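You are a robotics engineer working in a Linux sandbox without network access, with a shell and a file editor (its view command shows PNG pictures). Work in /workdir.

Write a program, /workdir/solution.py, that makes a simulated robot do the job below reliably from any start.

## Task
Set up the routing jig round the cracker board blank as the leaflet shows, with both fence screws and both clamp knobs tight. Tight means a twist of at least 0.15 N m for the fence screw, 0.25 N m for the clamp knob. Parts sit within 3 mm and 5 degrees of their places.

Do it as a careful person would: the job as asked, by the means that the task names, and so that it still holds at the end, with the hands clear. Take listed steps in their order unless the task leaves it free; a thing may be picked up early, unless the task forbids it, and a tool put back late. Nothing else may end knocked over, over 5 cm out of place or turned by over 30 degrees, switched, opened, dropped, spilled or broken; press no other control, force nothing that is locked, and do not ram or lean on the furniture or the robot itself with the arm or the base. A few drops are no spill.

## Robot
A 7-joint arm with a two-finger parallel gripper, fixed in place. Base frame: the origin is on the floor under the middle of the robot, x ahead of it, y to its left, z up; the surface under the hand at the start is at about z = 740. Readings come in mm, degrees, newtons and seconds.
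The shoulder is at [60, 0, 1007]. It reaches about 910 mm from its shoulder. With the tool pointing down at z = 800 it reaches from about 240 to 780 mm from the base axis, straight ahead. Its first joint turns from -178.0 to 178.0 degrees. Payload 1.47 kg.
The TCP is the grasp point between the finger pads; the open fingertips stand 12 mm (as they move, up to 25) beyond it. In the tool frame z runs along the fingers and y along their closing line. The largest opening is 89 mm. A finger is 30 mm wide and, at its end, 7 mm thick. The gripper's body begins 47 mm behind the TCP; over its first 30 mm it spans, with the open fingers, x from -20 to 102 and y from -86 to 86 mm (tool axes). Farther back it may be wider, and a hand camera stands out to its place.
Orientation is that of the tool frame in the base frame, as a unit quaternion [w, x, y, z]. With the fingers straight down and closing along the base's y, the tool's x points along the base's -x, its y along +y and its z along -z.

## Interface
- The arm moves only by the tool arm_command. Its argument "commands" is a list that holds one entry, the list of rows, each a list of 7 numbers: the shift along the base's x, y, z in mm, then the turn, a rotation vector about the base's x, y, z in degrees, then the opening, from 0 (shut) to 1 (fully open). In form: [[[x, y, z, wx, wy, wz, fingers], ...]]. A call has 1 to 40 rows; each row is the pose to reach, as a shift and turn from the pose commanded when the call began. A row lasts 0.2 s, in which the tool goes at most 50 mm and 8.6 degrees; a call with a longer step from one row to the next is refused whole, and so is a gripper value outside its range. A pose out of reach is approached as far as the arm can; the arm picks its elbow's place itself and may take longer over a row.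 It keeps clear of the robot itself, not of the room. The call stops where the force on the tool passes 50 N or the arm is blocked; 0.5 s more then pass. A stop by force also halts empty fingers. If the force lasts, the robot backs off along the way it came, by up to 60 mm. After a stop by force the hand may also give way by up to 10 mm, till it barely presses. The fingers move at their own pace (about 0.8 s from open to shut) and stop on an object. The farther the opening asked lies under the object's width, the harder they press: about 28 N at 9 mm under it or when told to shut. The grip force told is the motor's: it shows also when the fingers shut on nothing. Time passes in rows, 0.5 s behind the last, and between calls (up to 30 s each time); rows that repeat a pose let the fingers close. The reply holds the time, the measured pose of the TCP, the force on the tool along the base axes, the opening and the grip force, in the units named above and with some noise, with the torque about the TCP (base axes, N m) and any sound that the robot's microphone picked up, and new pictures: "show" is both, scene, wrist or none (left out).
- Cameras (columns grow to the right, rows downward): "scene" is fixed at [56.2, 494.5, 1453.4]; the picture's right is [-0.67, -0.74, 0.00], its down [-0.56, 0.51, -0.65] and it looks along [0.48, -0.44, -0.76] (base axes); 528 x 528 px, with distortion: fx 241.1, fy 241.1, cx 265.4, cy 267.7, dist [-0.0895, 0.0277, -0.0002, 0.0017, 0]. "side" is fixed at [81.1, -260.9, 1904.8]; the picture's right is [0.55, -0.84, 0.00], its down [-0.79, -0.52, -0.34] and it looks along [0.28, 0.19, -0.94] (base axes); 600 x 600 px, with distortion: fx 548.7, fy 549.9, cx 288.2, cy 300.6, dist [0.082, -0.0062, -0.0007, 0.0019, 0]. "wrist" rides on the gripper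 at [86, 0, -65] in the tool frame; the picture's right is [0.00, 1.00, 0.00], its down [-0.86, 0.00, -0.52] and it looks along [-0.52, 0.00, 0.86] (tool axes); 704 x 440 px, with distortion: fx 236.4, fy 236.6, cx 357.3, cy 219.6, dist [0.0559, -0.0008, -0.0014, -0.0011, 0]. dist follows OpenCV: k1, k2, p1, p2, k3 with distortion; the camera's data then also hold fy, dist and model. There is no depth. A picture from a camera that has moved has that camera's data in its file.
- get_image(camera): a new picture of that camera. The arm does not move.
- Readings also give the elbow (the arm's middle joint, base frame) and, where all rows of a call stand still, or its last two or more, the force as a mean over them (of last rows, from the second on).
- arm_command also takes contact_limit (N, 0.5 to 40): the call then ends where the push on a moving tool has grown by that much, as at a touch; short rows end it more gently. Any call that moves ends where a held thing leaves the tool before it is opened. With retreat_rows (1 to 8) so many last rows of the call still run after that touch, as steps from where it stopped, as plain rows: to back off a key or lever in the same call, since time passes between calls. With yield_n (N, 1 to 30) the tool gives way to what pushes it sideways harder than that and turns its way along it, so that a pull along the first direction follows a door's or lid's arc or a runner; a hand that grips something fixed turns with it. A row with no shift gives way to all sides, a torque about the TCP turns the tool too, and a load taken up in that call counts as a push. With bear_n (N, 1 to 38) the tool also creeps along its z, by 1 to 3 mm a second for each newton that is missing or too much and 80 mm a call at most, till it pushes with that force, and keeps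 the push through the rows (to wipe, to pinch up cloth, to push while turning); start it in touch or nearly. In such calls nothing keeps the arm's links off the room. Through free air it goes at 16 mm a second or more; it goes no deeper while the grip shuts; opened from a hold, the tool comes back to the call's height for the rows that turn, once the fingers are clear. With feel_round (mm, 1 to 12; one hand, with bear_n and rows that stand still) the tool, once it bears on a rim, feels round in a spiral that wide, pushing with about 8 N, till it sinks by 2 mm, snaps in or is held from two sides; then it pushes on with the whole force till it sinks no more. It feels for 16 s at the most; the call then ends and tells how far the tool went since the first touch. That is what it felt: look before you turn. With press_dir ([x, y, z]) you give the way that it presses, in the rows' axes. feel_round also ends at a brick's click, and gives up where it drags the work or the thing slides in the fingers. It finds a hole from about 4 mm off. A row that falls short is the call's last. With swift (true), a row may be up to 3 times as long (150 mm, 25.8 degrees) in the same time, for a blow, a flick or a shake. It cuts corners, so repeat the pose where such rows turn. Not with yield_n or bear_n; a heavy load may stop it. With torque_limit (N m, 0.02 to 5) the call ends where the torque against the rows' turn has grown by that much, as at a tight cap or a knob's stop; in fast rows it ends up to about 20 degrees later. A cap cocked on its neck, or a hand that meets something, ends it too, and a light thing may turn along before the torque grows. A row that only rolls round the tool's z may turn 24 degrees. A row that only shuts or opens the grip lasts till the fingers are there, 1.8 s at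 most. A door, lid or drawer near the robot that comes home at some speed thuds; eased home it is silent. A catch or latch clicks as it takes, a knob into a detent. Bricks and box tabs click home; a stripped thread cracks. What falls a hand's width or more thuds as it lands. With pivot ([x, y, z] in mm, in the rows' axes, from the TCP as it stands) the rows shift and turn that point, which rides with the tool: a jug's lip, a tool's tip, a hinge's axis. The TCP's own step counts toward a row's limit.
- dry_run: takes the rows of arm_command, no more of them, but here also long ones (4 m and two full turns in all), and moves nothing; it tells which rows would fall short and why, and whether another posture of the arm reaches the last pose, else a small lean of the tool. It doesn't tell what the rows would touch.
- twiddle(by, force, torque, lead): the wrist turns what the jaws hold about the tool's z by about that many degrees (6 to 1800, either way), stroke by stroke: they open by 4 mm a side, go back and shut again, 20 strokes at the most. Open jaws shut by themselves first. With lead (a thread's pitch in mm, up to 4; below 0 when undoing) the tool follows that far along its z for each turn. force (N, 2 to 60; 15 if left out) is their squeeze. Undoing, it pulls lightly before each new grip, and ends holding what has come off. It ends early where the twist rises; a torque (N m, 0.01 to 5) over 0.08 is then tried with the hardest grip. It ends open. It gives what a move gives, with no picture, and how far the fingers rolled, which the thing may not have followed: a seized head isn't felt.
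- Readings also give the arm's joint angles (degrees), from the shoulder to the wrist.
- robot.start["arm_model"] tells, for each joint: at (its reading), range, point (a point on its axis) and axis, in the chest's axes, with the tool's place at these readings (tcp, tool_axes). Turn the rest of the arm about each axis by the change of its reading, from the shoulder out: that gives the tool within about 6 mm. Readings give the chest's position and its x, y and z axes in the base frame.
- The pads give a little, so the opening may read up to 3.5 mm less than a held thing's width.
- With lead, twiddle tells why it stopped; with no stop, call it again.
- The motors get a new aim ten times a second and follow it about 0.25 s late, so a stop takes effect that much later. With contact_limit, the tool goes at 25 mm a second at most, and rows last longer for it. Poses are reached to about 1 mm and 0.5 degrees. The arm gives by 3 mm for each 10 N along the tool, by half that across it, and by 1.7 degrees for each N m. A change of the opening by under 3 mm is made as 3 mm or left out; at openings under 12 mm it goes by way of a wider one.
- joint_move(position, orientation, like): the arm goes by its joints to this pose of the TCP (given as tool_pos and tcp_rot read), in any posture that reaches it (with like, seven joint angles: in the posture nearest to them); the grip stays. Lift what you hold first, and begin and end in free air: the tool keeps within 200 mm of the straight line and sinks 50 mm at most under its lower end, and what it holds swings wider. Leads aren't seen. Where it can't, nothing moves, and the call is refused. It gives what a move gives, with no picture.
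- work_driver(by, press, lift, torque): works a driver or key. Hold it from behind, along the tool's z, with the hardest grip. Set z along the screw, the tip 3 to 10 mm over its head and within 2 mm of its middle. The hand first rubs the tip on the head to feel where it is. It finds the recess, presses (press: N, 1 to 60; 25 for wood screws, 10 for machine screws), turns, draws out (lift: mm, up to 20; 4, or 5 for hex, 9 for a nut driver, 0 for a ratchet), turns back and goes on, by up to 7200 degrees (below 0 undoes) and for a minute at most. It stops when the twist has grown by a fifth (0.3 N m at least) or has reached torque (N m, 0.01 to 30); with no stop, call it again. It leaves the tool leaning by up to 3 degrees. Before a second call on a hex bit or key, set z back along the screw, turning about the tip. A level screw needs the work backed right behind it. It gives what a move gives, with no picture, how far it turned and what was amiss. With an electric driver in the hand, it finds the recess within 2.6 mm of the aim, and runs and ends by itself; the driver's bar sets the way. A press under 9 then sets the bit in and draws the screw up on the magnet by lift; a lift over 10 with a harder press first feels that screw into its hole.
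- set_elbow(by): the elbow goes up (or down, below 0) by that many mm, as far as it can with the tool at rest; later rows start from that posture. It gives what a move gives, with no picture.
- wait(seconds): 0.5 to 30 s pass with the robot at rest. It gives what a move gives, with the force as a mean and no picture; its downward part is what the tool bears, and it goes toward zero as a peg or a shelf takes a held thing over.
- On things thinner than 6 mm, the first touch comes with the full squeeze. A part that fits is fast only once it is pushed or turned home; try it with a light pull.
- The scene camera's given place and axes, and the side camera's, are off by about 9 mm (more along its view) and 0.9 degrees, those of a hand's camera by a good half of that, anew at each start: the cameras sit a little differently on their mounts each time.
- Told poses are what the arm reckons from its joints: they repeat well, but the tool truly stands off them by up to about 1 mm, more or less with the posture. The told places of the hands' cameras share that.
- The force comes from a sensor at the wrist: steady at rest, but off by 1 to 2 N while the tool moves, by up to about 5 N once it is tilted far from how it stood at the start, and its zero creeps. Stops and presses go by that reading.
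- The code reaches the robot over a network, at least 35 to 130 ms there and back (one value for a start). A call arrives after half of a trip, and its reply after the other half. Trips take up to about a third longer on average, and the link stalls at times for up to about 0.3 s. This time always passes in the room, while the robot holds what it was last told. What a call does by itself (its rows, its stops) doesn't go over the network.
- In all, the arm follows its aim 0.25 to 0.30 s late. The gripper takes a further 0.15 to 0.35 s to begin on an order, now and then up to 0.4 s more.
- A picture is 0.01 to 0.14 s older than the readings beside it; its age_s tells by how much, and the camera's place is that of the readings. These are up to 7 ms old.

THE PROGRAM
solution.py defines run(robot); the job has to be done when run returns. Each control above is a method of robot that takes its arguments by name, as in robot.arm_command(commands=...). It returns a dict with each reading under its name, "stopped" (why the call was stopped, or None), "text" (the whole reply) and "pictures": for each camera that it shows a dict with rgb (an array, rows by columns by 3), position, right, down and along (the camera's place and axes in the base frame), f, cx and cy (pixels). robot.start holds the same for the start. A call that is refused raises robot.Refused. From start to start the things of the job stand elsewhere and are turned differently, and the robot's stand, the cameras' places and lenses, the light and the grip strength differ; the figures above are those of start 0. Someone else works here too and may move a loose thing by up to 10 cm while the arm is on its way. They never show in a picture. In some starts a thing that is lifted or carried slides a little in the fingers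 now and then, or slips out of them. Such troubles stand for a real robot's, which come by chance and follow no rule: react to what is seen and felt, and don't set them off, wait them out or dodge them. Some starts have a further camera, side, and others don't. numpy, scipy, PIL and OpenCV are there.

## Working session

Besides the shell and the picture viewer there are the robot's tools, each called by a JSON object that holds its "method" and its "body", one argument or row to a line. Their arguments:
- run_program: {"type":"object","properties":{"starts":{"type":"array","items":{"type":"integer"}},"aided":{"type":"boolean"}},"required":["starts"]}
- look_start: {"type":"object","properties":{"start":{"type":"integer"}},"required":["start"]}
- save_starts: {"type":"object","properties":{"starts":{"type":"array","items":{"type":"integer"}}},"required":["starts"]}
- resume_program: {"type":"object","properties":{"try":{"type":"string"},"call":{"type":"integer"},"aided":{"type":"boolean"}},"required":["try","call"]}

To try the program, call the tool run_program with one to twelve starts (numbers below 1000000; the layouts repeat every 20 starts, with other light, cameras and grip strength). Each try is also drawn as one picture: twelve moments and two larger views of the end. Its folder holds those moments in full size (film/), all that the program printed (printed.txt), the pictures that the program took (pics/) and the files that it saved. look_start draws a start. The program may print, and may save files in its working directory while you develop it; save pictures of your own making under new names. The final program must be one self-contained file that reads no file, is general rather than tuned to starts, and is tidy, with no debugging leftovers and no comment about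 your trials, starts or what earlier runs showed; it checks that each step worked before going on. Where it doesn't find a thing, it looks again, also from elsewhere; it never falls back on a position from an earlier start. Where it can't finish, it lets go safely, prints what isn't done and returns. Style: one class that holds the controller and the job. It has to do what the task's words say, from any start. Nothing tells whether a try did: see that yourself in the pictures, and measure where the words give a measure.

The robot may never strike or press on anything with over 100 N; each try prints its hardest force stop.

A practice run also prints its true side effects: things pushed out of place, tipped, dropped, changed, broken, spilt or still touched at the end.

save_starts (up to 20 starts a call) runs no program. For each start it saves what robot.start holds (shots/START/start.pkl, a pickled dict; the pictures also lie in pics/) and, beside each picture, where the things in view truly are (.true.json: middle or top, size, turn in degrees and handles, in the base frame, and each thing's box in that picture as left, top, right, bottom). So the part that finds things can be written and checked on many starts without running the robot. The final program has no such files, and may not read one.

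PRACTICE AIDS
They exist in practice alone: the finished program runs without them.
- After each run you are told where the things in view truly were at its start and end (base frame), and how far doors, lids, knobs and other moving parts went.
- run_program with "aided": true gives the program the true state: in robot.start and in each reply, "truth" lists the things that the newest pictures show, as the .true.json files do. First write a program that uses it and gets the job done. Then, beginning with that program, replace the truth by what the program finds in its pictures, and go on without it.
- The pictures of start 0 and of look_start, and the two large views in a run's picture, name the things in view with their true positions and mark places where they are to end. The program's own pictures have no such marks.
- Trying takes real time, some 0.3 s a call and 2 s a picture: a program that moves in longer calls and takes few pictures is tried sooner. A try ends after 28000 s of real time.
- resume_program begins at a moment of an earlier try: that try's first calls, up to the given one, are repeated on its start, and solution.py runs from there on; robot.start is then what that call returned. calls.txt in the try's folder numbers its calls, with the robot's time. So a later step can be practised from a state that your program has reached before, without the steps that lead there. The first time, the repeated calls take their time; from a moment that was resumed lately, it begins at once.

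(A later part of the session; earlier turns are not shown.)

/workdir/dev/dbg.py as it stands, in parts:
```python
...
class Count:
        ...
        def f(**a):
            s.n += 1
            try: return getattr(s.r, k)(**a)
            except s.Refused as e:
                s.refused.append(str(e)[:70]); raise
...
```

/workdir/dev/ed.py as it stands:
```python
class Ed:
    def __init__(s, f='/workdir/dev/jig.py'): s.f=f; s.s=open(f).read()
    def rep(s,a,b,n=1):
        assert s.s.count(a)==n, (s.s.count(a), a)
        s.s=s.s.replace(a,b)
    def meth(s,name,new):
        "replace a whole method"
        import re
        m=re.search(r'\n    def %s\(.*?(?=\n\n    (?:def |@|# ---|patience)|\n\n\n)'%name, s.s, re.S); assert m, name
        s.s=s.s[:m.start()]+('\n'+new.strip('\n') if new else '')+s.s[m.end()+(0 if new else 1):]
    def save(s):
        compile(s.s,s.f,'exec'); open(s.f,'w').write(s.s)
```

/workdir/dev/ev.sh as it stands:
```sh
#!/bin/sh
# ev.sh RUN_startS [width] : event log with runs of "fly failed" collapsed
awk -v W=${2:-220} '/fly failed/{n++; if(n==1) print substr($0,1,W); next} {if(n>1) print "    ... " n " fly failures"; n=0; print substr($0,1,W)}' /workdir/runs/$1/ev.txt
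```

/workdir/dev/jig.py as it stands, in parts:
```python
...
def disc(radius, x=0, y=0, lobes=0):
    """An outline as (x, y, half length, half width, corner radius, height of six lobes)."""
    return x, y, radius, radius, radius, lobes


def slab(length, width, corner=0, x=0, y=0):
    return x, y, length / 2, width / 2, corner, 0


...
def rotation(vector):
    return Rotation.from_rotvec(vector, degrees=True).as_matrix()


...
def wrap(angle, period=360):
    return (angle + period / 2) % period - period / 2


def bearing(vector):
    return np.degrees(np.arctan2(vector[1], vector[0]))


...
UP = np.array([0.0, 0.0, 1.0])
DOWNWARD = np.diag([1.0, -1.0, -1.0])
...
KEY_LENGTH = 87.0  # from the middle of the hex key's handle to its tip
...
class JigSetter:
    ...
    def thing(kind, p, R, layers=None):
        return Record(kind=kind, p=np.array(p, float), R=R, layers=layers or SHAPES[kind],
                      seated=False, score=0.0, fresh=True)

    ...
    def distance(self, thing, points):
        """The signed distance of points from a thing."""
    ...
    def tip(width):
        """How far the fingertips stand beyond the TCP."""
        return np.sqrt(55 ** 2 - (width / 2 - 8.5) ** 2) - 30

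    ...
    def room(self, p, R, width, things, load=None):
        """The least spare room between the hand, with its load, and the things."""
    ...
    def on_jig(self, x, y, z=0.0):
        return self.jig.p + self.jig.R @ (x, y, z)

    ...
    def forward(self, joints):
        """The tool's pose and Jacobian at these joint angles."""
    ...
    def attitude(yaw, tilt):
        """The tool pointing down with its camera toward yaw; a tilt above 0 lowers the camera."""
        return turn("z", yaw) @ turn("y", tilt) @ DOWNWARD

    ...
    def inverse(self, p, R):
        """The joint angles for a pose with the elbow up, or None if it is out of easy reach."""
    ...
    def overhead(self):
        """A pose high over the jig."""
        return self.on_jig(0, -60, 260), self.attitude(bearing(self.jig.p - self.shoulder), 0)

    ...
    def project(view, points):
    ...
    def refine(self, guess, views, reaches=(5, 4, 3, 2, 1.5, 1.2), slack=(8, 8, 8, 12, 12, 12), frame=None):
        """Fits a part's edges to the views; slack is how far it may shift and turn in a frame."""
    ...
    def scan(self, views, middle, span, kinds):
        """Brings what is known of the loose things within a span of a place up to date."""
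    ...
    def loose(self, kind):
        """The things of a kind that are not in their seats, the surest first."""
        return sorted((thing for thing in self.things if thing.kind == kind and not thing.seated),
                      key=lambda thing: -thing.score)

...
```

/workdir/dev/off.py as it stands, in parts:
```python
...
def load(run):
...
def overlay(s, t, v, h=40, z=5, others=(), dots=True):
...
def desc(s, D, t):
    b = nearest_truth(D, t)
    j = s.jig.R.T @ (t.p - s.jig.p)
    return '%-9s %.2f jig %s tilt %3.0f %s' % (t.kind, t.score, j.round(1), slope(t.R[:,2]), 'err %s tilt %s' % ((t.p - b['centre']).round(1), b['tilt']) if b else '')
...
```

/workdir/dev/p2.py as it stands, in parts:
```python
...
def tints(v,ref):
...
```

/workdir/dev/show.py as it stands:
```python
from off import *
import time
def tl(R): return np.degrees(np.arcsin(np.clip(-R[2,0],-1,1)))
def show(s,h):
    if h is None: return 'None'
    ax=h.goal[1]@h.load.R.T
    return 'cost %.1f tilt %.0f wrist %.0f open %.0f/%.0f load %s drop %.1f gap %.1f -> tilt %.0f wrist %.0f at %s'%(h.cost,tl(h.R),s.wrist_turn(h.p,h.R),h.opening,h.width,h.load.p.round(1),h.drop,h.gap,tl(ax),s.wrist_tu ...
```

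```bash
cd /workdir; dev/ev.sh 023_start111 250 | head -1; dev/ev.sh 023_start108 170 | sed -n '9,32p'; dev/ev.sh 023_start119 170 | sed -n '9,24p';  dev/ev.sh 023_start104 170 | grep -A8 "== peg" | head -16; cat dev/o23.py
```

```text
#35 43s    fly failed [ 65.1 -20.9 280.9] [ 233.6 -146.   228.4] tilt -20 wr 0 ['it found no way there; nothing moved', 'it found no way there; nothing moved', 'it found no way there; nothing moved', 'it found no way there; nothing moved', 'it found 
#99 185s  inspect 2 screw 0.73 [468.8  94.2  -5.4] t83 y169.1 err [-0.3 -0.8  0.2] t83
#99 185s  NO PLAN 0
#107 217s  inspect 3 screw 0.68 [ 509.9 -181.8   -5.4] t83 y179.9 err [-1.3 -0.7  0.2] t82
#107 217s   take cost 11.4 tilt -0 wr -63 open 14/7 load [-18.   -0.   20.5] drop 0.0 gap 1.4 -> tilt -0 wr -57 [  0. -55.   6.]
#117 253s   gripped 6.4 off [-0.6  0.1 -1.6] F [-0.1 -0.2  3.3]
#132 284s  inspect 4 screw 0.60 [ -0.2 -53.9   5.6] t83 y149.4 err [ 0.1 -0.7  0.2] t83
#132 284s   take cost 16.9 tilt -50 wr -61 open 29/13 load [-2.9 -0.  32.1] drop 9.0 gap 1.0 -> tilt 33 wr -52 [45. 57. 16.]
#145 306s    STOP stopped in row 2: the force on the tool passed its limit at 50 N (the readings are from after the stop); the commanded pose is now the measured one [1.1
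#145 306s   gripped 12.9 off [-0.4  1.3 -0.8] F [1.1 0.5 0.6]
#165 334s   insert True [-0.2 -0.2 16.3][-0 -0 0] [-0.2 -0.2 16.3][-0 0 0] [-0.4 0.3 8.4][0 0 -0]
#172 347s  seen_at 1 screw 0.46 [44.2 57.1 14.9] t3 y-164.6 err [ 0.  -0.2 -1.6] t0 miss [-0.8  0.1 -1.1]
#231 451s   spin True 0.01 [-241 w12.9>12.9 T0.01] 0.00 [-300 w12.4>12.9 T-0.01] 0.01 [-301 w12.9>12.9 T-0.01] 0.01 [-300 w12.9>12.9 T-0.01] 0.01 [-300 w12.9>12.9 T0.07] 
#236 461s  seen_at 2 screw 0.53 [44.8 57.1 10.4] t1 y-163.9 err [ 0.1 -0.8 -1. ] t0 miss [-0.2  0.1 -0.6]
#236 461s == screw [-45.  57.  16.] 725s real
#244 474s  inspect 5 screw 0.73 [468.9  94.1  -5.4] t83 y-177.0 err [-0.4 -0.9  0.2] t83
#244 474s  NO PLAN 2
#251 502s  inspect 6 screw 0.73 [468.7  94.1  -5.4] t83 y-93.5 err [-0.4 -0.8  0.2] t83
#251 502s  NO PLAN 3
#258 530s  inspect 7 bar 0.74 [355.7  71.6  -3. ] t0 y1.5 err [-0.7 -0.7 -0.4] t0
#258 530s   take cost 2.3 tilt -0 wr 132 open 44/28 load [ 0.  -0.  21.7] drop 0.0 gap 5.0 -> tilt -0 wr 104 [  0. -55.   8.]
#271 556s   gripped 28.1 off [ 0.5  0.  -0.2] F [0.2 0.7 0.1]
#286 585s  inspect 8 screw 0.73 [468.7  94.3  -5.4] t83 y-146.5 err [-0.2 -0.7  0.2] t83
#286 585s  NO PLAN 5
#293 608s  inspect 9 screw 0.73 [468.8  94.1  -5.4] t83 y-96.8 err [-0.4 -0.8  0.2] t83
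#93 189s  inspect 2 screw 0.82 [ 436.4 -166.5   -5.4] t83 y-40.8 err [-0.2  0.9 -0.4] t83
#93 189s  NO PLAN 0
#100 222s   scan 4 [ 449.  -196.7   35.6] (160, 160) screw:0.79,0.43
#100 222s  inspect 3 NONE for screw 0.25 [ 449.  -196.7   35.6] t10 y2.0 err [-30.4 -11.7  40.6] t83
#107 240s   scan 6 [528.8 -40.4  -1.4] (160, 160) screw:0.82,0.65
#107 240s  inspect 5 NONE for screw 0.37 [528.8 -40.4  -1.4] t90 y81.7 err [-122.3  -59.7    3.6] t83
#115 258s   scan 8 [682.5   5.    5.6] (160, 160) screw:0.82,0.68
#115 258s  inspect 7 NONE for screw 0.42 [682.5   5.    5.6] t83 y-103.2 err [ -77.  -213.4   10.6] t83
#116 263s  inspect 9 NONE for screw 0.68 [773.2 130.5  25.6] t83 y84.2 err [  48.3 -304.3   30.6] t83
#117 265s  inspect 9 NONE for screw 0.68 [773.2 130.5  25.6] t83 y84.2 err [  48.3 -304.3   30.6] t83
#124 277s  inspect 9 screw 0.80 [ 436.4 -166.3   -5.4] t83 y-136.9 err [-0.   0.8 -0.4] t83
#124 277s   take cost 15.4 tilt 20 wr -101 open 29/13 load [-23.6   0.   28.6] drop 0.0 gap 1.0 -> tilt -63 wr -58 [45. 57. 16.]
#140 304s   gripped 11.6 off [0.4 0.5 3.1] F [0.2 0.4 1.8]
#240 439s   insert True [1  0.4 20.1][0 -0 3] [-0.1 1.6 20.1][0 -0 3] [-1.4 -0.7 18.7][-0 -1 2] [-0.2 -0.8 19.9][-0 -0 2] [-1.5 0.6 19.6][-1 -1 2] [-0.5 -0.6 19.7][-2 0 2
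#247 454s  seen_at 1 screw 0.61 [43.8 57.6 15.7] t4 y-2.8 err [-0.5  1.2 -1.3] t0 miss [-1.2  0.6 -0.3]
#307 556s   spin True 0.04 [-288 w12.7>12.7 T0.04] 0.02 [-300 w12.4>12.7 T0.04] 0.02 [-300 w12.7>12.7 T0.03] 0.02 [-300 w12.7>12.7 T0.00] 0.02 [-300 w12.7>13.2 T0.10] 0.0
#487 929s == peg [-148.5  -15.     1. ] 1326s real
#494 946s  inspect 12 peg 0.62 [ 183.9 -130.    -6. ] t0 y-3.0 err [-0.2  0.9 -0.3] t0
#494 946s   take cost 4.4 tilt 10 wr -58 open 32/16 load [ 1.1 -0.  23.9] drop 3.7 gap 10.5 -> tilt 10 wr -111 [-148.  -15.    1.]
#501 968s   MOVED? 63 err [ 72.8 -45.1  -0.3] t180
#501 968s   take FAILED
#508 980s   scan 14 [ 183.9 -130.    -6. ] (160, 160) peg:0.75,0.74,0.71
#508 980s  inspect 13 NONE for peg 0.42 [ 183.9 -130.    -6. ] t0 y-3.0 err [ 72.8 -45.1  -0.3] t180
#515 996s  inspect 15 peg 0.71 [ 100.  -149.5   -6. ] t180 y174.3 err [-0.3  0.5 -0.3] t180
#515 996s  NO PLAN 2
--
#569 1116s == peg [-90.  -55.5   1. ] 1586s real
#576 1129s  inspect 17 peg 0.73 [ 100.  -149.6   -6. ] t180 y-165.8 err [-0.4  0.4 -0.3] t180
#576 1129s  NO PLAN 3
#583 1172s  inspect 18 peg 0.61 [409.   -4.8   3. ] t0 y0.6 err [-0.4  0.5 -0.3] t0
#583 1172s   take cost 2.5 tilt -0 wr 36 open 27/16 load [-0.  0. 24.] drop 1.2 gap 13.0 -> tilt -0 wr 13 [-90. -56.   1.]
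#598 1199s   gripped 16.0 off [-0.  -0.2 -0.1] F [ 0.  -0.3 -0.5]
"planner coverage for parts dropped at random"
from mock import *
rng=np.random.default_rng(int(sys.argv[2])); run=sys.argv[1]
s=scene(run); s.fit('fence',s.seat_poses('fence',(0,43.5,10)))
base=list(s.things)
for kind,tilt in eval(sys.argv[3]):
    s.things=list(base)
    if kind=='key': s.forget(*s.loose('key'))
    while True:
        R=turn('z',rng.uniform(0,360))@turn('x' if kind=='key' else 'y',tilt); x,y=rng.uniform(-100,540),rng.uniform(-200,90)
        lv=max(l for l in LEVELS[:3] if l==-20 or min(s.distance(f,s.on_jig(x,y,l-1)) for f in s.floors)<0)
        t=s.thing(kind,s.on_jig(x,y,lv+s.underside(kind,R)),R); pts=t.p+s.solid(kind)[::5]@R.T
        if min(s.distance(o,pts).min() for o in s.things)>1 and min(s.distance(o,pts).min() for o in s.floors)>-0.5: break
    s.things.append(t); t0=time.time()
    if kind=='key':
        h=s.loose('key holder')[0]; seats=[(h.p+87*UP,turn('z',a)@h.R) for a in (0,180)]
    else: seats=s.seat_poses(kind,dict(STEPS)[kind][0])
    h=s.plan(t,seats,True); how='direct'
    if h is None: h=s.plan_relay(t,seats); how='relay'
    near=min((s.distance(o,pts).min(),o.kind) for o in s.things if o is not t)
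    print(kind,tilt,s.J(t.p).round(),'r%.0f'%np.linalg.norm((t.p-s.shoulder)[:2]),'%s %.0f'%near[::-1],how,show(s,h),'%.0fs'%(time.time()-t0),flush=True)
```

```bash
cd /workdir/dev; cat > o26.py <<'E'
from show import *
ims=[]
for run,k in (('023_start108',-1),('023_start119',-1),('023_start104',-1)):
    s,V,D=load(run); n,m,sp,_,st=D['scans'][k]
    ims.append(np.hstack([overlay(s,s.thing('peg',m,np.eye(3)),V[j],h=120,z=1.7,dots=False) for j in n[:3]]))
    part,seat,st=D['plans'][-1]; s.things,s.floors=pickle.loads(st)
    print(run,'jig',s.jig.p,bearing(s.jig.R[:,0]),'part',part.p,desc(s,D,part),'axis',part.R[:,2],'r',np.linalg.norm((part.p-s.shoulder)[:2]),'out',bearing(part.p-s.shoulder))
    for t in s.things:
        if s.distance(t,part.p)<90: print('    ',t.kind,(t.p-part.p).round(),round(float(s.distance(t,part.p))))
cv2.imwrite('/tmp/a.png',np.vstack(ims)[...,::-1])
E
python o26.py
```

```text
023_start108 jig [510.01 -95.94 759.56] -90.05500619966544 part [ 603.68 -564.65  754.18] screw     0.73 jig [468.6  94.1  -5.4] tilt  83 err [-0.3 -0.7  0.2] tilt 83 axis [-0.54  0.84  0.12] r 783.845171065494 out -46.074019338388084
     key [-60.  -6.  77.] 57
     screw [0. 0. 0.] -4
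     key holder [-60.  -6.  -6.] 49
023_start119 jig [ 509.88 -144.96  758.97] -90.07592665247799 part [ 590.48 -613.97  753.62] screw     0.74 jig [468.9  81.2  -5.4] tilt  83 err [-0.5  0.  -0.4] tilt 83 axis [-0.99  0.03  0.12] r 811.3242259449725 out -49.16803853854448
     key [-46.  -6.  77.] 43
     screw [0. 0. 0.] -4
     key holder [-46.  -6.  -6.] 36
023_start104 jig [392.56 399.88 759.67] -44.9614924471923 part [357.56 223.87 753.67] peg       0.71 jig [  99.6 -149.3   -6. ] tilt 180 err [-0.4  0.9 -0.3] tilt 180 axis [-0. -0. -1.] r 372.48895078229265 out 36.98054833478887
     peg [0. 0. 0.] -1
```

View /tmp/a.png

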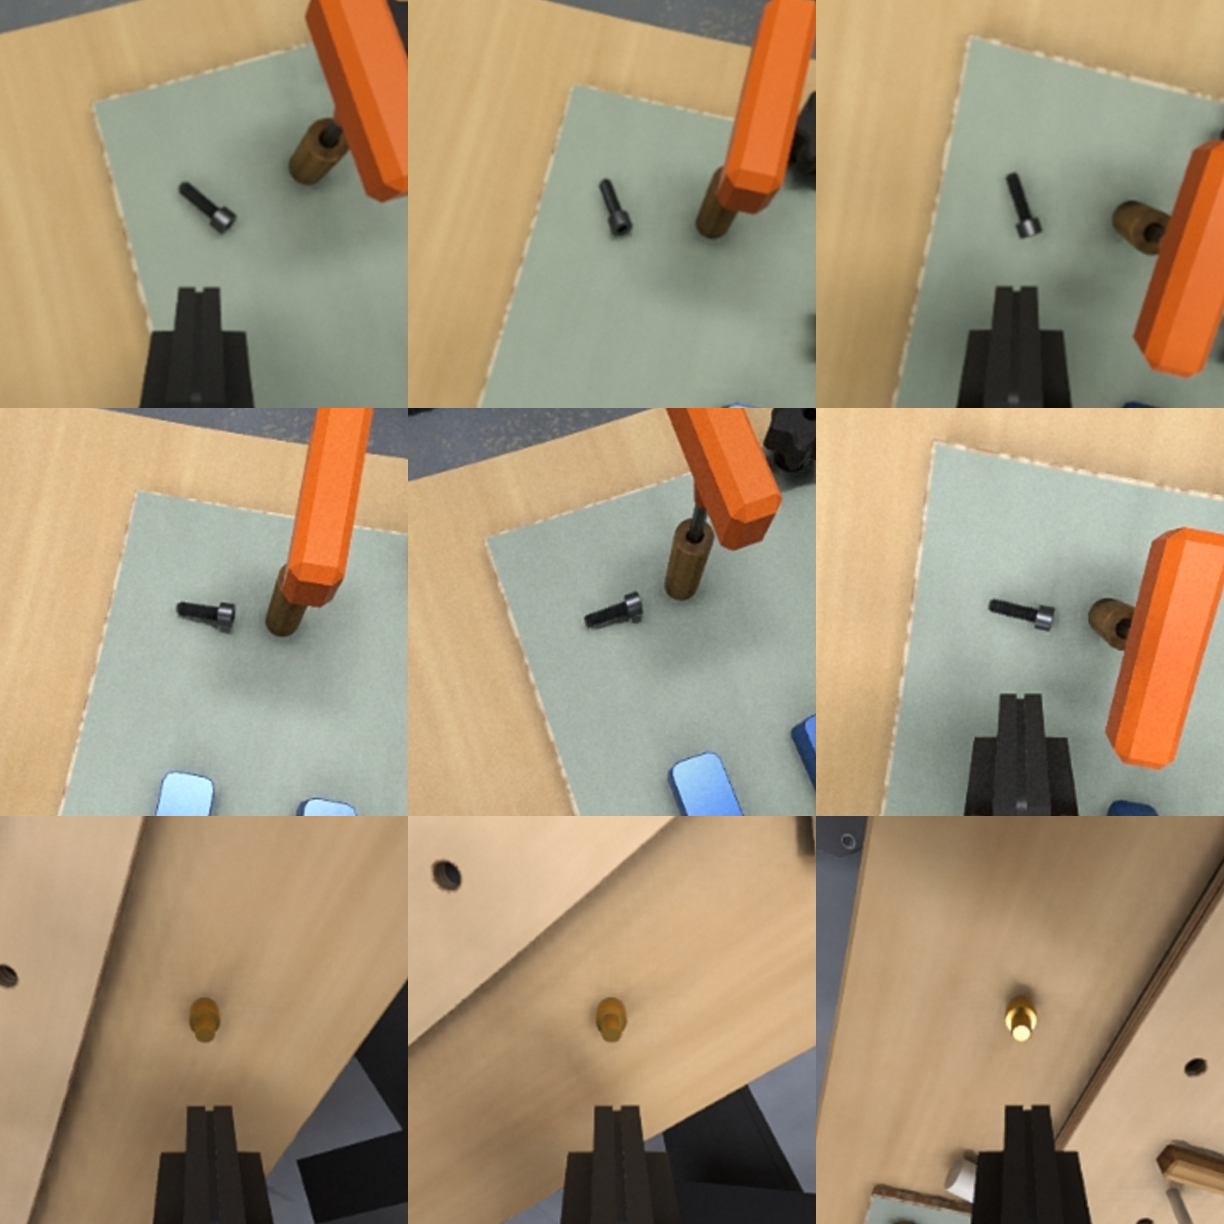

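```bash
cd /workdir/dev; grep "scan 0" ../runs/023_start111/ev.txt | cut -c1-260; cat > o27.py <<'E'
from show import *
import glob
ims=[]
for run in sorted(glob.glob('/workdir/runs/02[12]_start*')):
    run=run.split('/')[-1]
    try: s,V,D=load(run)
    except Exception as e: print(run,e); continue
    L=[i for i,v in enumerate(D['log']) if 17<v['width']<21.5 and any('key' in o['name'] and np.linalg.norm(o['centre']-v['p'])<70 for o in v['truth'] or [])]
    print(run,L)
    ims+=[V[i].rgb[60:440,200:520] for i in L[:3]]
print(len(ims))
ims=ims[:8]+[ims[0]*0]*(8-len(ims[:8]))
cv2.imwrite('/tmp/a.png',np.vstack([np.hstack(ims[:4]),np.hstack(ims[4:])])[...,::-1])
E
python o27.py
```

```text
#49 64s   scan 0 [-0. 10.  0.] (600, 250) fence:0.81 blank:0.67 template:0.54 key:0.44 bar:0.78,0.67 knob:0.78,0.78 post:0.63,0.56 peg:0.72,0.72,0.70 screw:0.69,0.67 socket:0.83,0.82,0.79,0.78,0.64,0.63,0.50
021_start0 [Errno 2] No such file or directory: '/workdir/runs/021_start0/log.pkl'
022_start0 [48, 49, 50, 51]
022_start11 []
022_start15 []
022_start16 [Errno 2] No such file or directory: '/workdir/runs/022_start16/log.pkl'
022_start18 []
022_start2 []
022_start3 [Errno 2] No such file or directory: '/workdir/runs/022_start3/log.pkl'
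022_start5 []
022_start6 [36, 37, 38, 39]
022_start8 [Errno 2] No such file or directory: '/workdir/runs/022_start8/log.pkl'
6
```

View /tmp/a.png

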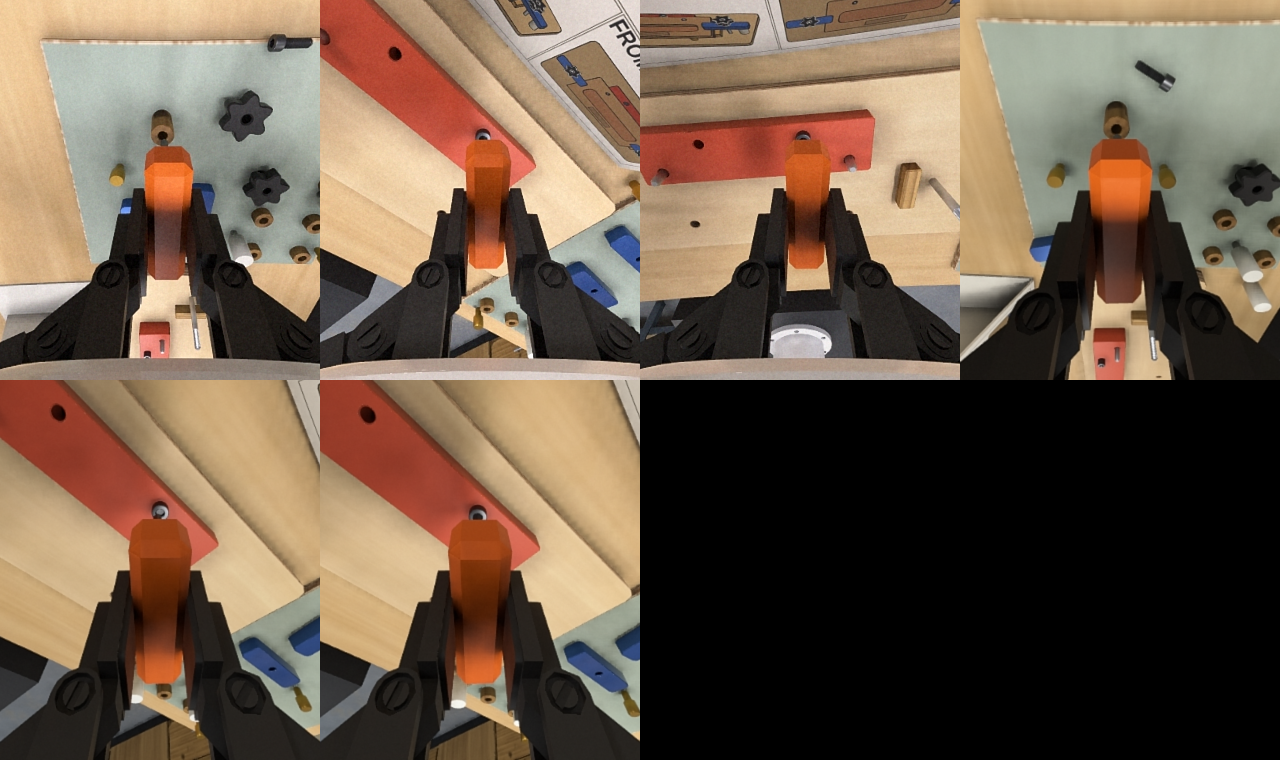

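```bash
cd /workdir/dev; cat > o28.py <<'E'
from show import *
s,V,D=load('023_start111')
last=None
for i,(n,m,sp,k,st) in enumerate(D['scans']):
    s.things,s.floors=pickle.loads(st)
    d=[desc(s,D,t) for t in s.things if t.kind in('template','blank')]
    if d!=last: print(i,(s.jig.R.T@(m-s.jig.p)).round(),d)
    last=d
print([(f.kind,(s.jig.R.T@(f.p-s.jig.p)).round(),f.layers[0][2][2:4]) for f in s.floors])
s,V,D=load('023_start102')
k,kind,pose,st=D['seens'][1]; s.things,s.floors=pickle.loads(st)
v=D['log'][-1]; print('last view',v['p'])
E
python o28.py; grep -n "joint" ../runs/023_start102/calls.txt | tail -2 | cut -c1-300; sed -n 217,221p ../runs/023_start102/calls.txt | cut -c1-300
cat > o29.py <<'E'
from show import *
s,V,D=load('023_start113')
ims=[]
for q in (18,16):
    k,kind,pose,st=D['seens'][q]; s.things,s.floors=pickle.loads(st)
    t=s.thing(kind,*pose)
    for j in (k,k+1):
        im=overlay(s,t,V[j],h=50,z=3.5); ims.append(im)
        ims.append(np.repeat(cv2.resize(cv2.getRectSubPix(V[j].tints['dark'],(100,100),tuple(s.project(V[j],t.p))),(350,350))[...,None],3,2))
cv2.imwrite('/tmp/a.png',np.vstack([np.hstack(ims[:4]),np.hstack(ims[4:])])[...,::-1])
E
python o29.py
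```

```text
0 [-0. 10.  0.] []
1 [-426. -159.   -1.] ['blank     0.67 jig [-426.   -44.5   -1. ] tilt   0 err [-0.2  0.3 -0.9] tilt 0', 'template  0.54 jig [-428.2   81.7    6. ] tilt   0 err [ 0.1  0.6 -1.9] tilt 0']
16 [-320.   65.   22.] ['blank     0.67 jig [-426.   -44.5   -1. ] tilt   0 err [-0.2  0.3 -0.9] tilt 0', 'template  0.77 jig [-453.4 -174.8  -17. ] tilt   1 err [-256.5   25.5  -25. ] tilt 0']
[('base', array([0., 0., 0.]), (232.0, 95.0)), ('table', array([0., 0., 0.]), (1500.0, 1500.0)), ('board', array([-425.,  -39.,    0.]), (143.4952850341797, 148.67514038085938)), ('board', array([397., -23.,   0.]), (163.0, 148.99998474121094))]
last view [351.7 341.5 825.1]
175:175 380.6 s joint_move
177:177 384.0 s joint_move
217 438.3 s arm_command
218 439.7 s arm_command
219 442.1 s arm_command
220 443.5 s arm_command
221 456.6 s arm_command
```

View /tmp/a.png

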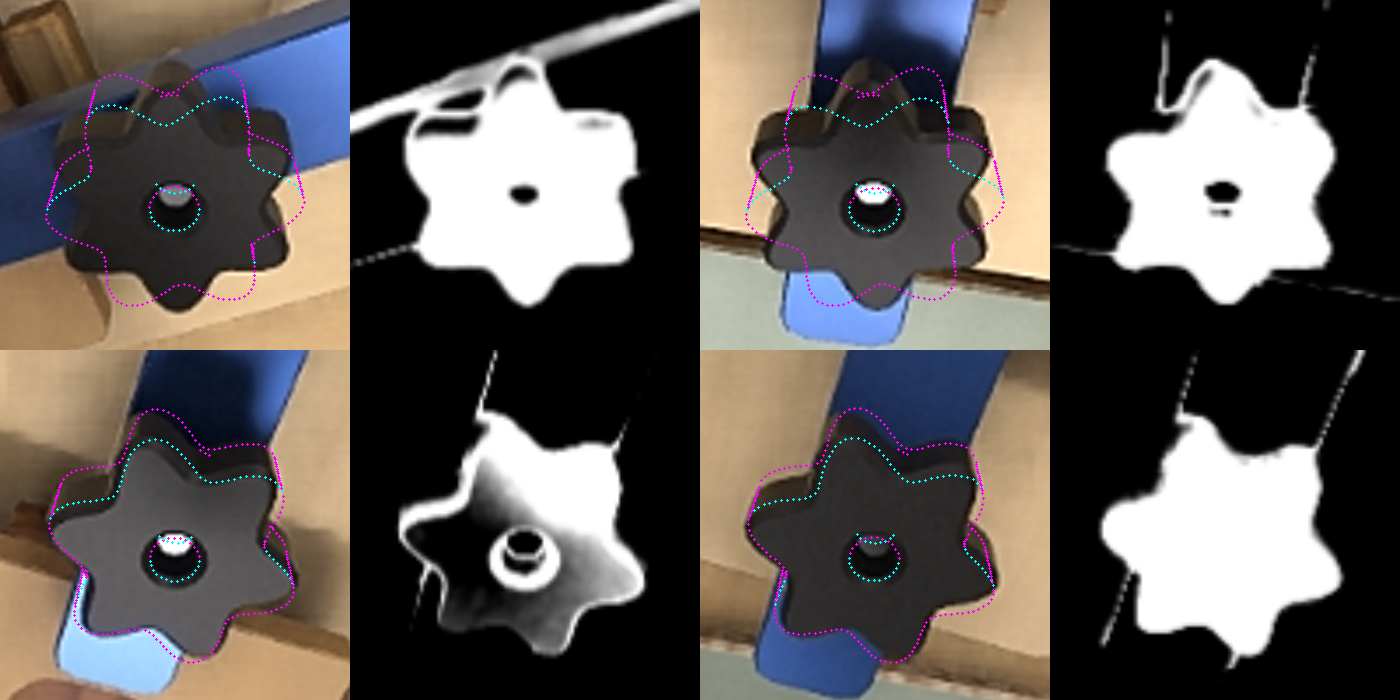

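```bash
cd /workdir/dev; cat > o30.py <<'E'
from show import *
s,V,D=load('023_start102')
k,kind,pose,st=D['seens'][1]; s.things,s.floors=pickle.loads(st)
p=s.on_jig(30.7,40.3,89.2); R=s.attitude(bearing(p-s.shoulder)-31,-63)
print(s.inverse(p,R), s.arm.range, s.arm.at)
T=s.things+s.floors
for l in (0,20,60,130): print(l,s.inverse(p+l*UP,R), s.room(p+l*UP,R,0,T))
for t in (-60,-50,-40,-30,-20): 
    Rr=s.attitude(bearing(p-s.shoulder)-31,t); print(t,s.inverse(p,Rr), s.room(p,Rr,0,T))
a=s.inverse(p,R)
for b in (s.inverse(*s.overhead()),):
  if a is not None: print([round(s.room(*s.forward(a+f*(b-a))[:2],0,T)) for f in np.linspace(0,1,15)])
E
python o30.py
```

```text
[  46.25   17.99    0.    130.27 -120.11   42.11  149.28] [[-175.  175.]
 [-116.  118.]
 [-175.  175.]
 [  -3.  181.]
 [-175.  175.]
 [ -95.  178.]
 [-175.  175.]] [  46.43  -13.26  -10.19  115.72   -2.38   77.32 -143.04]
0 [  46.25   17.99    0.    130.27 -120.11   42.11  149.28] 32.54560125880781
20 [  45.93   14.98    0.    130.74 -117.93   40.7   146.04] 50.0
60 [  45.33    9.36    0.    131.24 -113.     38.2   139.03] 50.0
130 [  44.45    0.77    0.    130.85 -102.29   34.87  124.94] 50.0
-60 [  45.06   17.41    0.    129.38 -117.45   38.29  145.85] 31.871770519685107
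-50 [  41.13   16.5     0.    126.64 -104.32   27.33  130.65] 30.60816908649902
-40 [ 38.11  16.36   0.   125.35 -81.92  20.4  107.38] 30.992005102662123
-30 [ 37.58  16.48   0.   124.72 -51.31  19.82  77.97] 32.95513289688756
-20 [ 38.41  17.68   0.   120.79 -24.42  26.6   53.27] 34.63500275437062
[32, 50, 50, 50, 50, 50, 50, 50, 50, 50, 50, 50, 50, 50, 50]
```

```bash
cd /workdir/dev; cp jig.py jig_v4.py; cat > o31.py <<'E'
from show import *
for run in ('023_start108','023_start119'):
    s,V,D=load(run); part,seat,st=D['plans'][-1]; s.things,s.floors=pickle.loads(st)
    s.things=[t for t in s.things if np.linalg.norm(t.p-part.p)>1]
    ax=bearing(part.R[:,2]); print(run,'axis',ax)
    print('yaw  obl '+' '.join('%9d'%t for t in (30,-20,-30,-38,-45,-50,-55,-60)))
    for yaw in range(-180,180,15):
        row=[]
        for tilt in (30,-20,-30,-38,-45,-50,-55,-60):
            R=s.attitude(yaw,tilt); tip=part.p+np.array([0,0,-4]); 
            corner=np.array([-15*np.sign(-tilt)*(1),0,25.]); corner=max([np.array([15,0,25.]),np.array([-15,0,25.])],key=lambda c:-(R@c)[2])
            p=tip-R@corner
            if s.inverse(p,R) is None: row.append('        .'); continue
            r0=s.room(p,R,34,s.things); rv=min(s.room(p+l*UP,R,34,s.things) for l in (15,30,45)); ra=min(s.room(p+6*UP-l*R[:,2],R,34,s.things) for l in (0,25,50,75))
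            row.append('%3.0f%3.0f%3.0f'%(r0,rv,ra) if r0>0 else '        x')
        if any(r.strip()!='.' for r in row): print('%4d %3.0f '%(yaw,wrap(yaw-ax,180))+' '.join(row))
E
python o31.py
```

```text
023_start108 axis 122.67010916398333
yaw  obl        30       -20       -30       -38       -45       -50       -55       -60
-180  57         x         .         .         .         .         .         .         .
-105 -48         .         .         .         x   3 -1  3   9  0  5   6  1  7         x
 -90 -33         .         .         x         x         x         x   2 -4 -0   8 -4  4
 -75 -18         .         x         x         x         x         x         x         x
 -60  -3         .         x         x         x         x         x         x         x
 -45  12         .         x         x         .         .         .         .         .
 -30  27         .         x         x         x         x         x         x         x
 -15  42         .         x         x         x         x         x         x         x
   0  57         .         .         x         x         x         x         x         x
  15  72         .         .         .         x         x         x         x         x
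  90 -33         x         .         .         .         .         .         .         .
 105 -18         x         .         .         .         .         .         .         .
 120  -3         x         .         .         .         .         .         .         .
 150  27         x         .         .         .         .         .         .         .
 165  42         x         .         .         .         .         .         .         .
023_start119 axis 178.20121222175678
yaw  obl        30       -20       -30       -38       -45       -50       -55       -60
-105  77         .         .         .         .         .         .         .   0 -5  3
 -90 -88         .         .         .         x         x         x   2-10 -1   3-10  4
 -75 -73         .         .         x         x         x         x         x         x
 -60 -58         .         .         x         x         .         .         .         .
 -45 -43         .         .         x         x         .         .         .         .
 -30 -28         .         .         x         x         x         x         x         x
 -15 -13         .         .         x         x         x         x         x         x
   0   2         .         .         .         .         x         x         x         x
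 105 -73         x         .         .         .         .         .         .         .
 150 -28         x         .         .         .         .         .         .         .
 165 -13         x         .         .         .         .         .         .         .
```

```bash
cd /workdir/dev; cat > o32.py <<'E'
from show import *
s,V,D=load('023_start110')
ims=[]
for j in D['scans'][6][0]:
    t=s.thing('key',[495,-570,835.5],s.jig.R); ims.append(overlay(s,t,V[j],h=75,z=3,dots=False))
s,V,D=load('022_start6')
for j in (36,37): 
    v=V[j]; ims.append(overlay(s,s.thing('key',v.p+v.R@(12,0,10),np.eye(3)),v,h=100,z=2.25,dots=False))
s,V,D=load('022_start0'); v=V[48]; ims.append(overlay(s,s.thing('key',v.p+v.R@(12,0,10),np.eye(3)),v,h=75,z=3,dots=False))
cv2.imwrite('/tmp/a.png',np.vstack([np.hstack(ims[:3]),np.hstack(ims[3:])])[...,::-1])
E
python o32.py
```

```text
(no output)
```

View /tmp/a.png

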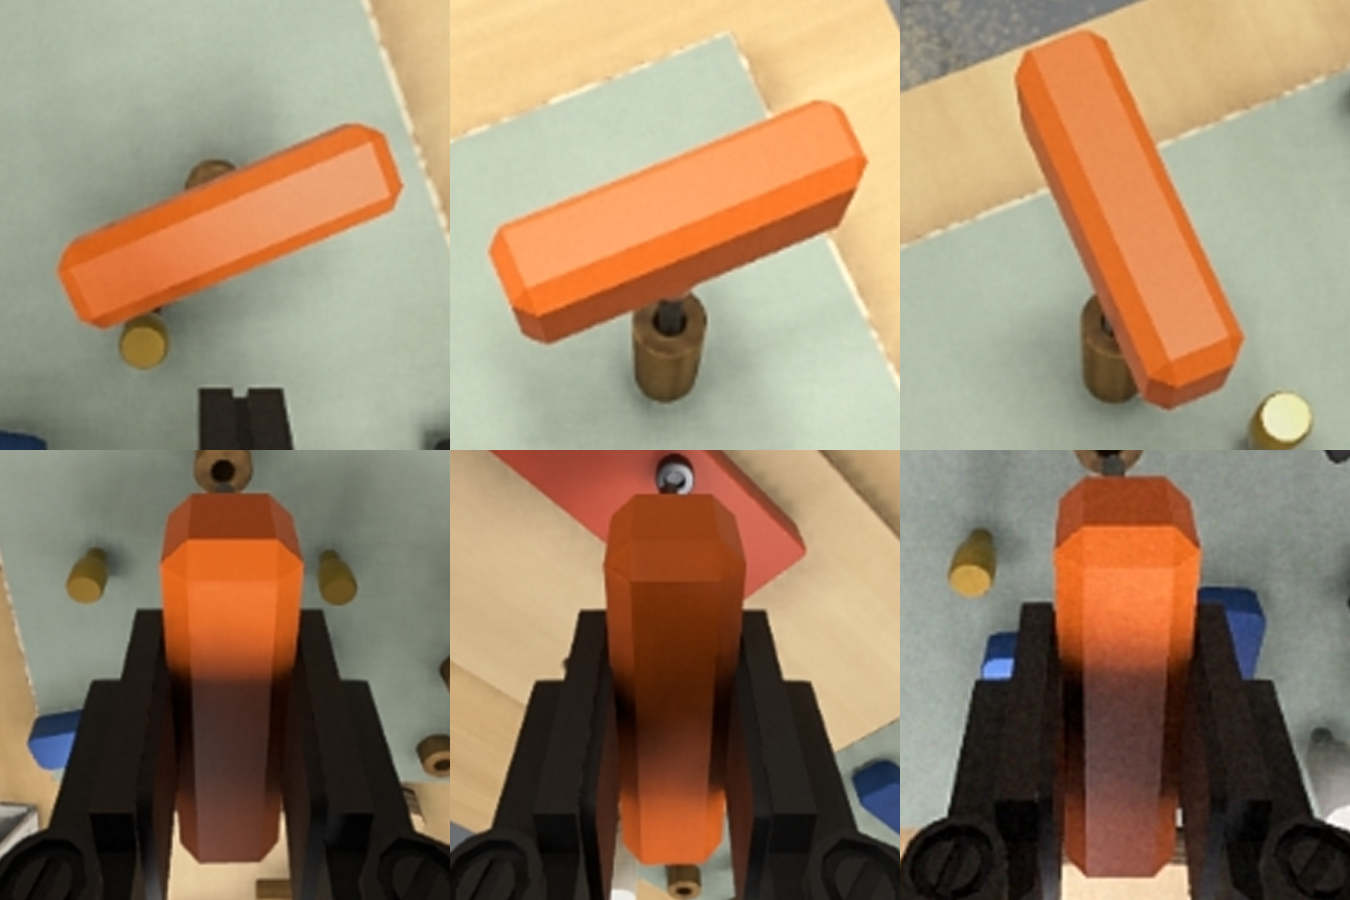

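```bash
cd /workdir/dev; cat > p4.py <<'E'
from ed import Ed
e=Ed()
e.rep('''    "key": [(-9, 9, slab(76, 20, 4)), (-KEY_LENGTH, -9, disc(3.2))],''','''    "key": [(-5, 5, slab(76, 20, 6)), (5, 9, slab(68, 12)), (-9, -5, slab(68, 12)),
            (-KEY_LENGTH, -9, disc(3.2))],''')
e.rep('''(layers[-1][0], layers[0][1])
''','''(layers[-1][0], max(layer[1] for layer in layers))
''')
e.save()
E
python p4.py; cat > o33.py <<'E'
from show import *
ims=[]
def gauge(s,view,guess):
    fits=[]
    for shift,swing in [(0,0),(4,0),(4,7),(4,-7)]:
        t=s.thing('key',guess.p+shift*view.R[:,2],rotation(swing*view.R[:,1])@guess.R)
        fits.append(s.refine(t,[view],(5,4,3,2,1.5,1.0,0.8,0.6),(6,1,6,0.5,10,0.5),view.R))
    return max(fits,key=lambda f:f.score)
rng=np.random.default_rng(0)
for run,L in (('022_start0',[48,49,50,51]),('022_start6',[36,37,38,39])):
    s,V,D=load(run); s.things=[]
    for j in L:
        v=V[j]; o=[o for o in v.truth if 'key' in o['name']][0]
        out=[]
        for k in range(4):
            g=s.thing('key',v.p+v.R@((0,0,10)+(k>0)*np.array([rng.uniform(-3,3),0,rng.uniform(-6,1)])),rotation((k>0)*rng.uniform(-9,9)*v.R[:,1])@v.R@DOWNWARD)
            f=gauge(s,v,g); tip=(f.p-87*f.R[:,2]-v.p)@v.R
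            out.append('%.2f %s'%(f.score,tip.round(1)))
            if k==0: ims.append(overlay(s,f,v,h=105,z=1.7)); c=(f.p-v.p)@v.R
        print(run,j,'tilt %.0f'%tl(v.R),'c',c.round(1),'true mid',((o['centre']-v.p)@v.R).round(1),o['tilt'],'|',' | '.join(out))
cv2.imwrite('/tmp/a.png',np.vstack([np.hstack(ims[:4]),np.hstack(ims[4:])])[...,::-1])
for r in ('103','104','106','110','111','113'):
    s,V,D=load('023_start'+r)
    for i,(n,m,sp,k,st) in enumerate(D['scans']):
        if sp[0]==70 and abs(m[2]-833)<9:
            old=pickle.loads(st); s.things=[t for t in old[0] if t.kind!='key']; s.floors=old[1]
            s.scan([V[j] for j in n],m,sp,['key']); print(r,i,[desc(s,D,t) for t in s.loose('key')])
E
python o33.py
```

```text
022_start0 48 tilt -0 c [ 1.2 -0.2 15. ] true mid [ 0.3 -0.1 53.8] 1 | 0.68 [  2.4   0.3 102. ] | 0.67 [  2.4   0.2 102. ] | 0.68 [  2.4   0.3 102. ] | 0.73 [  0.5   0.3 102.3]
022_start0 49 tilt 0 c [-3.7  0.4 22.4] true mid [ 0.1  0.1 61. ] 0 | 0.48 [  3.7  -0.  109.1] | 0.43 [29.1 -0.5 93.9] | 0.30 [-34.3   0.5  93.5] | 0.35 [  8.6  -0.2 105.7]
022_start0 50 tilt 0 c [-3.3  0.4 22. ] true mid [-0.3  0.2 61. ] 0 | 0.49 [  5.1  -0.3 108.6] | 0.51 [  1.5   0.7 108.8] | 0.40 [-21.8   0.2 102.1] | 0.40 [-21.9   0.2 102.1]
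022_start0 51 tilt 2 c [ 1.2  0.7 17.6] true mid [ 2.  -1.6 56.9] 2 | 0.45 [  4.7   1.2 104.5] | 0.43 [  5.9   1.3 104.8] | 0.42 [  5.9   1.3 104.8] | 0.45 [  4.8   1.2 104.5]
022_start6 36 tilt -0 c [ 0.6  0.8 14.1] true mid [-0.6 -0.5 54.8] 0 | 0.56 [  1.7   0.3 101.1] | 0.55 [  1.4   0.7 101.2] | 0.56 [  1.7   0.4 101.1] | 0.55 [  1.4   0.8 101.2]
022_start6 37 tilt 0 c [ 0.2 -0.2 14.1] true mid [ 0.6 -0.6 54.7] 1 | 0.42 [  0.7  -0.8 101.1] | 0.42 [  0.7  -0.9 101.1] | 0.42 [  0.8  -0.9 101.1] | 0.36 [ -0.1  -0.9 101.5]
022_start6 38 tilt 1 c [ 0.7 -0.2 13.3] true mid [ 1.9 -0.8 53.7] 1 | 0.45 [  2.8  -0.9 100.3] | 0.45 [  2.9  -0.9 100.3] | 0.43 [  3.6   1.3 100.1] | 0.45 [  2.8  -0.9 100.3]
022_start6 39 tilt 0 c [ 4.6  0.4 10.8] true mid [-0.2 -0.4 51. ] 2 | 0.55 [ 1.8  0.4 97.8] | 0.55 [ 2.   0.4 97.7] | 0.55 [ 1.9  0.4 97.7] | 0.55 [ 1.9  0.4 97.8]
103 6 ['key       0.64 jig [479.1  41.   76. ] tilt   0 err [-0.3 -0.6 39.7] tilt 0']
103 7 ['key       0.56 jig [476.8  39.5  76. ] tilt   0 err [-2.1  0.  39.7] tilt 2']
103 21 []
104 10 ['key       0.52 jig [482.9  40.2  76. ] tilt   0 err [-0.4  0.1 38.7] tilt 0']
104 11 ['key       0.83 jig [482.9  39.6  76. ] tilt   0 err [ 0.3 -0.4 38.7] tilt 0']
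106 4 ['key       0.47 jig [475.   35.1  76. ] tilt   0 err [-0.5 -0.9 38.6] tilt 0']
106 5 ['key       0.49 jig [474.5  35.3  76. ] tilt   0 err [-0.3 -0.4 38.5] tilt 0']
110 6 ['key       0.57 jig [476.1  33.7  76. ] tilt   0 err [-0.2 -0.4 38.7] tilt 0']
110 7 []
111 5 ['key       0.47 jig [475.4  34.6  76. ] tilt   0 err [ 0.2  0.  38.1] tilt 0']
111 6 ['key       0.48 jig [472.4  36.5  76. ] tilt   0 err [ 1.1  2.  38.1] tilt 3']
113 6 ['key       0.65 jig [475.   34.8  76. ] tilt   0 err [-0.   0.1 38.6] tilt 0']
113 7 ['key       0.65 jig [474.2  35.2  76. ] tilt   0 err [-0.3  0.  38.6] tilt 0']
113 27 []
```

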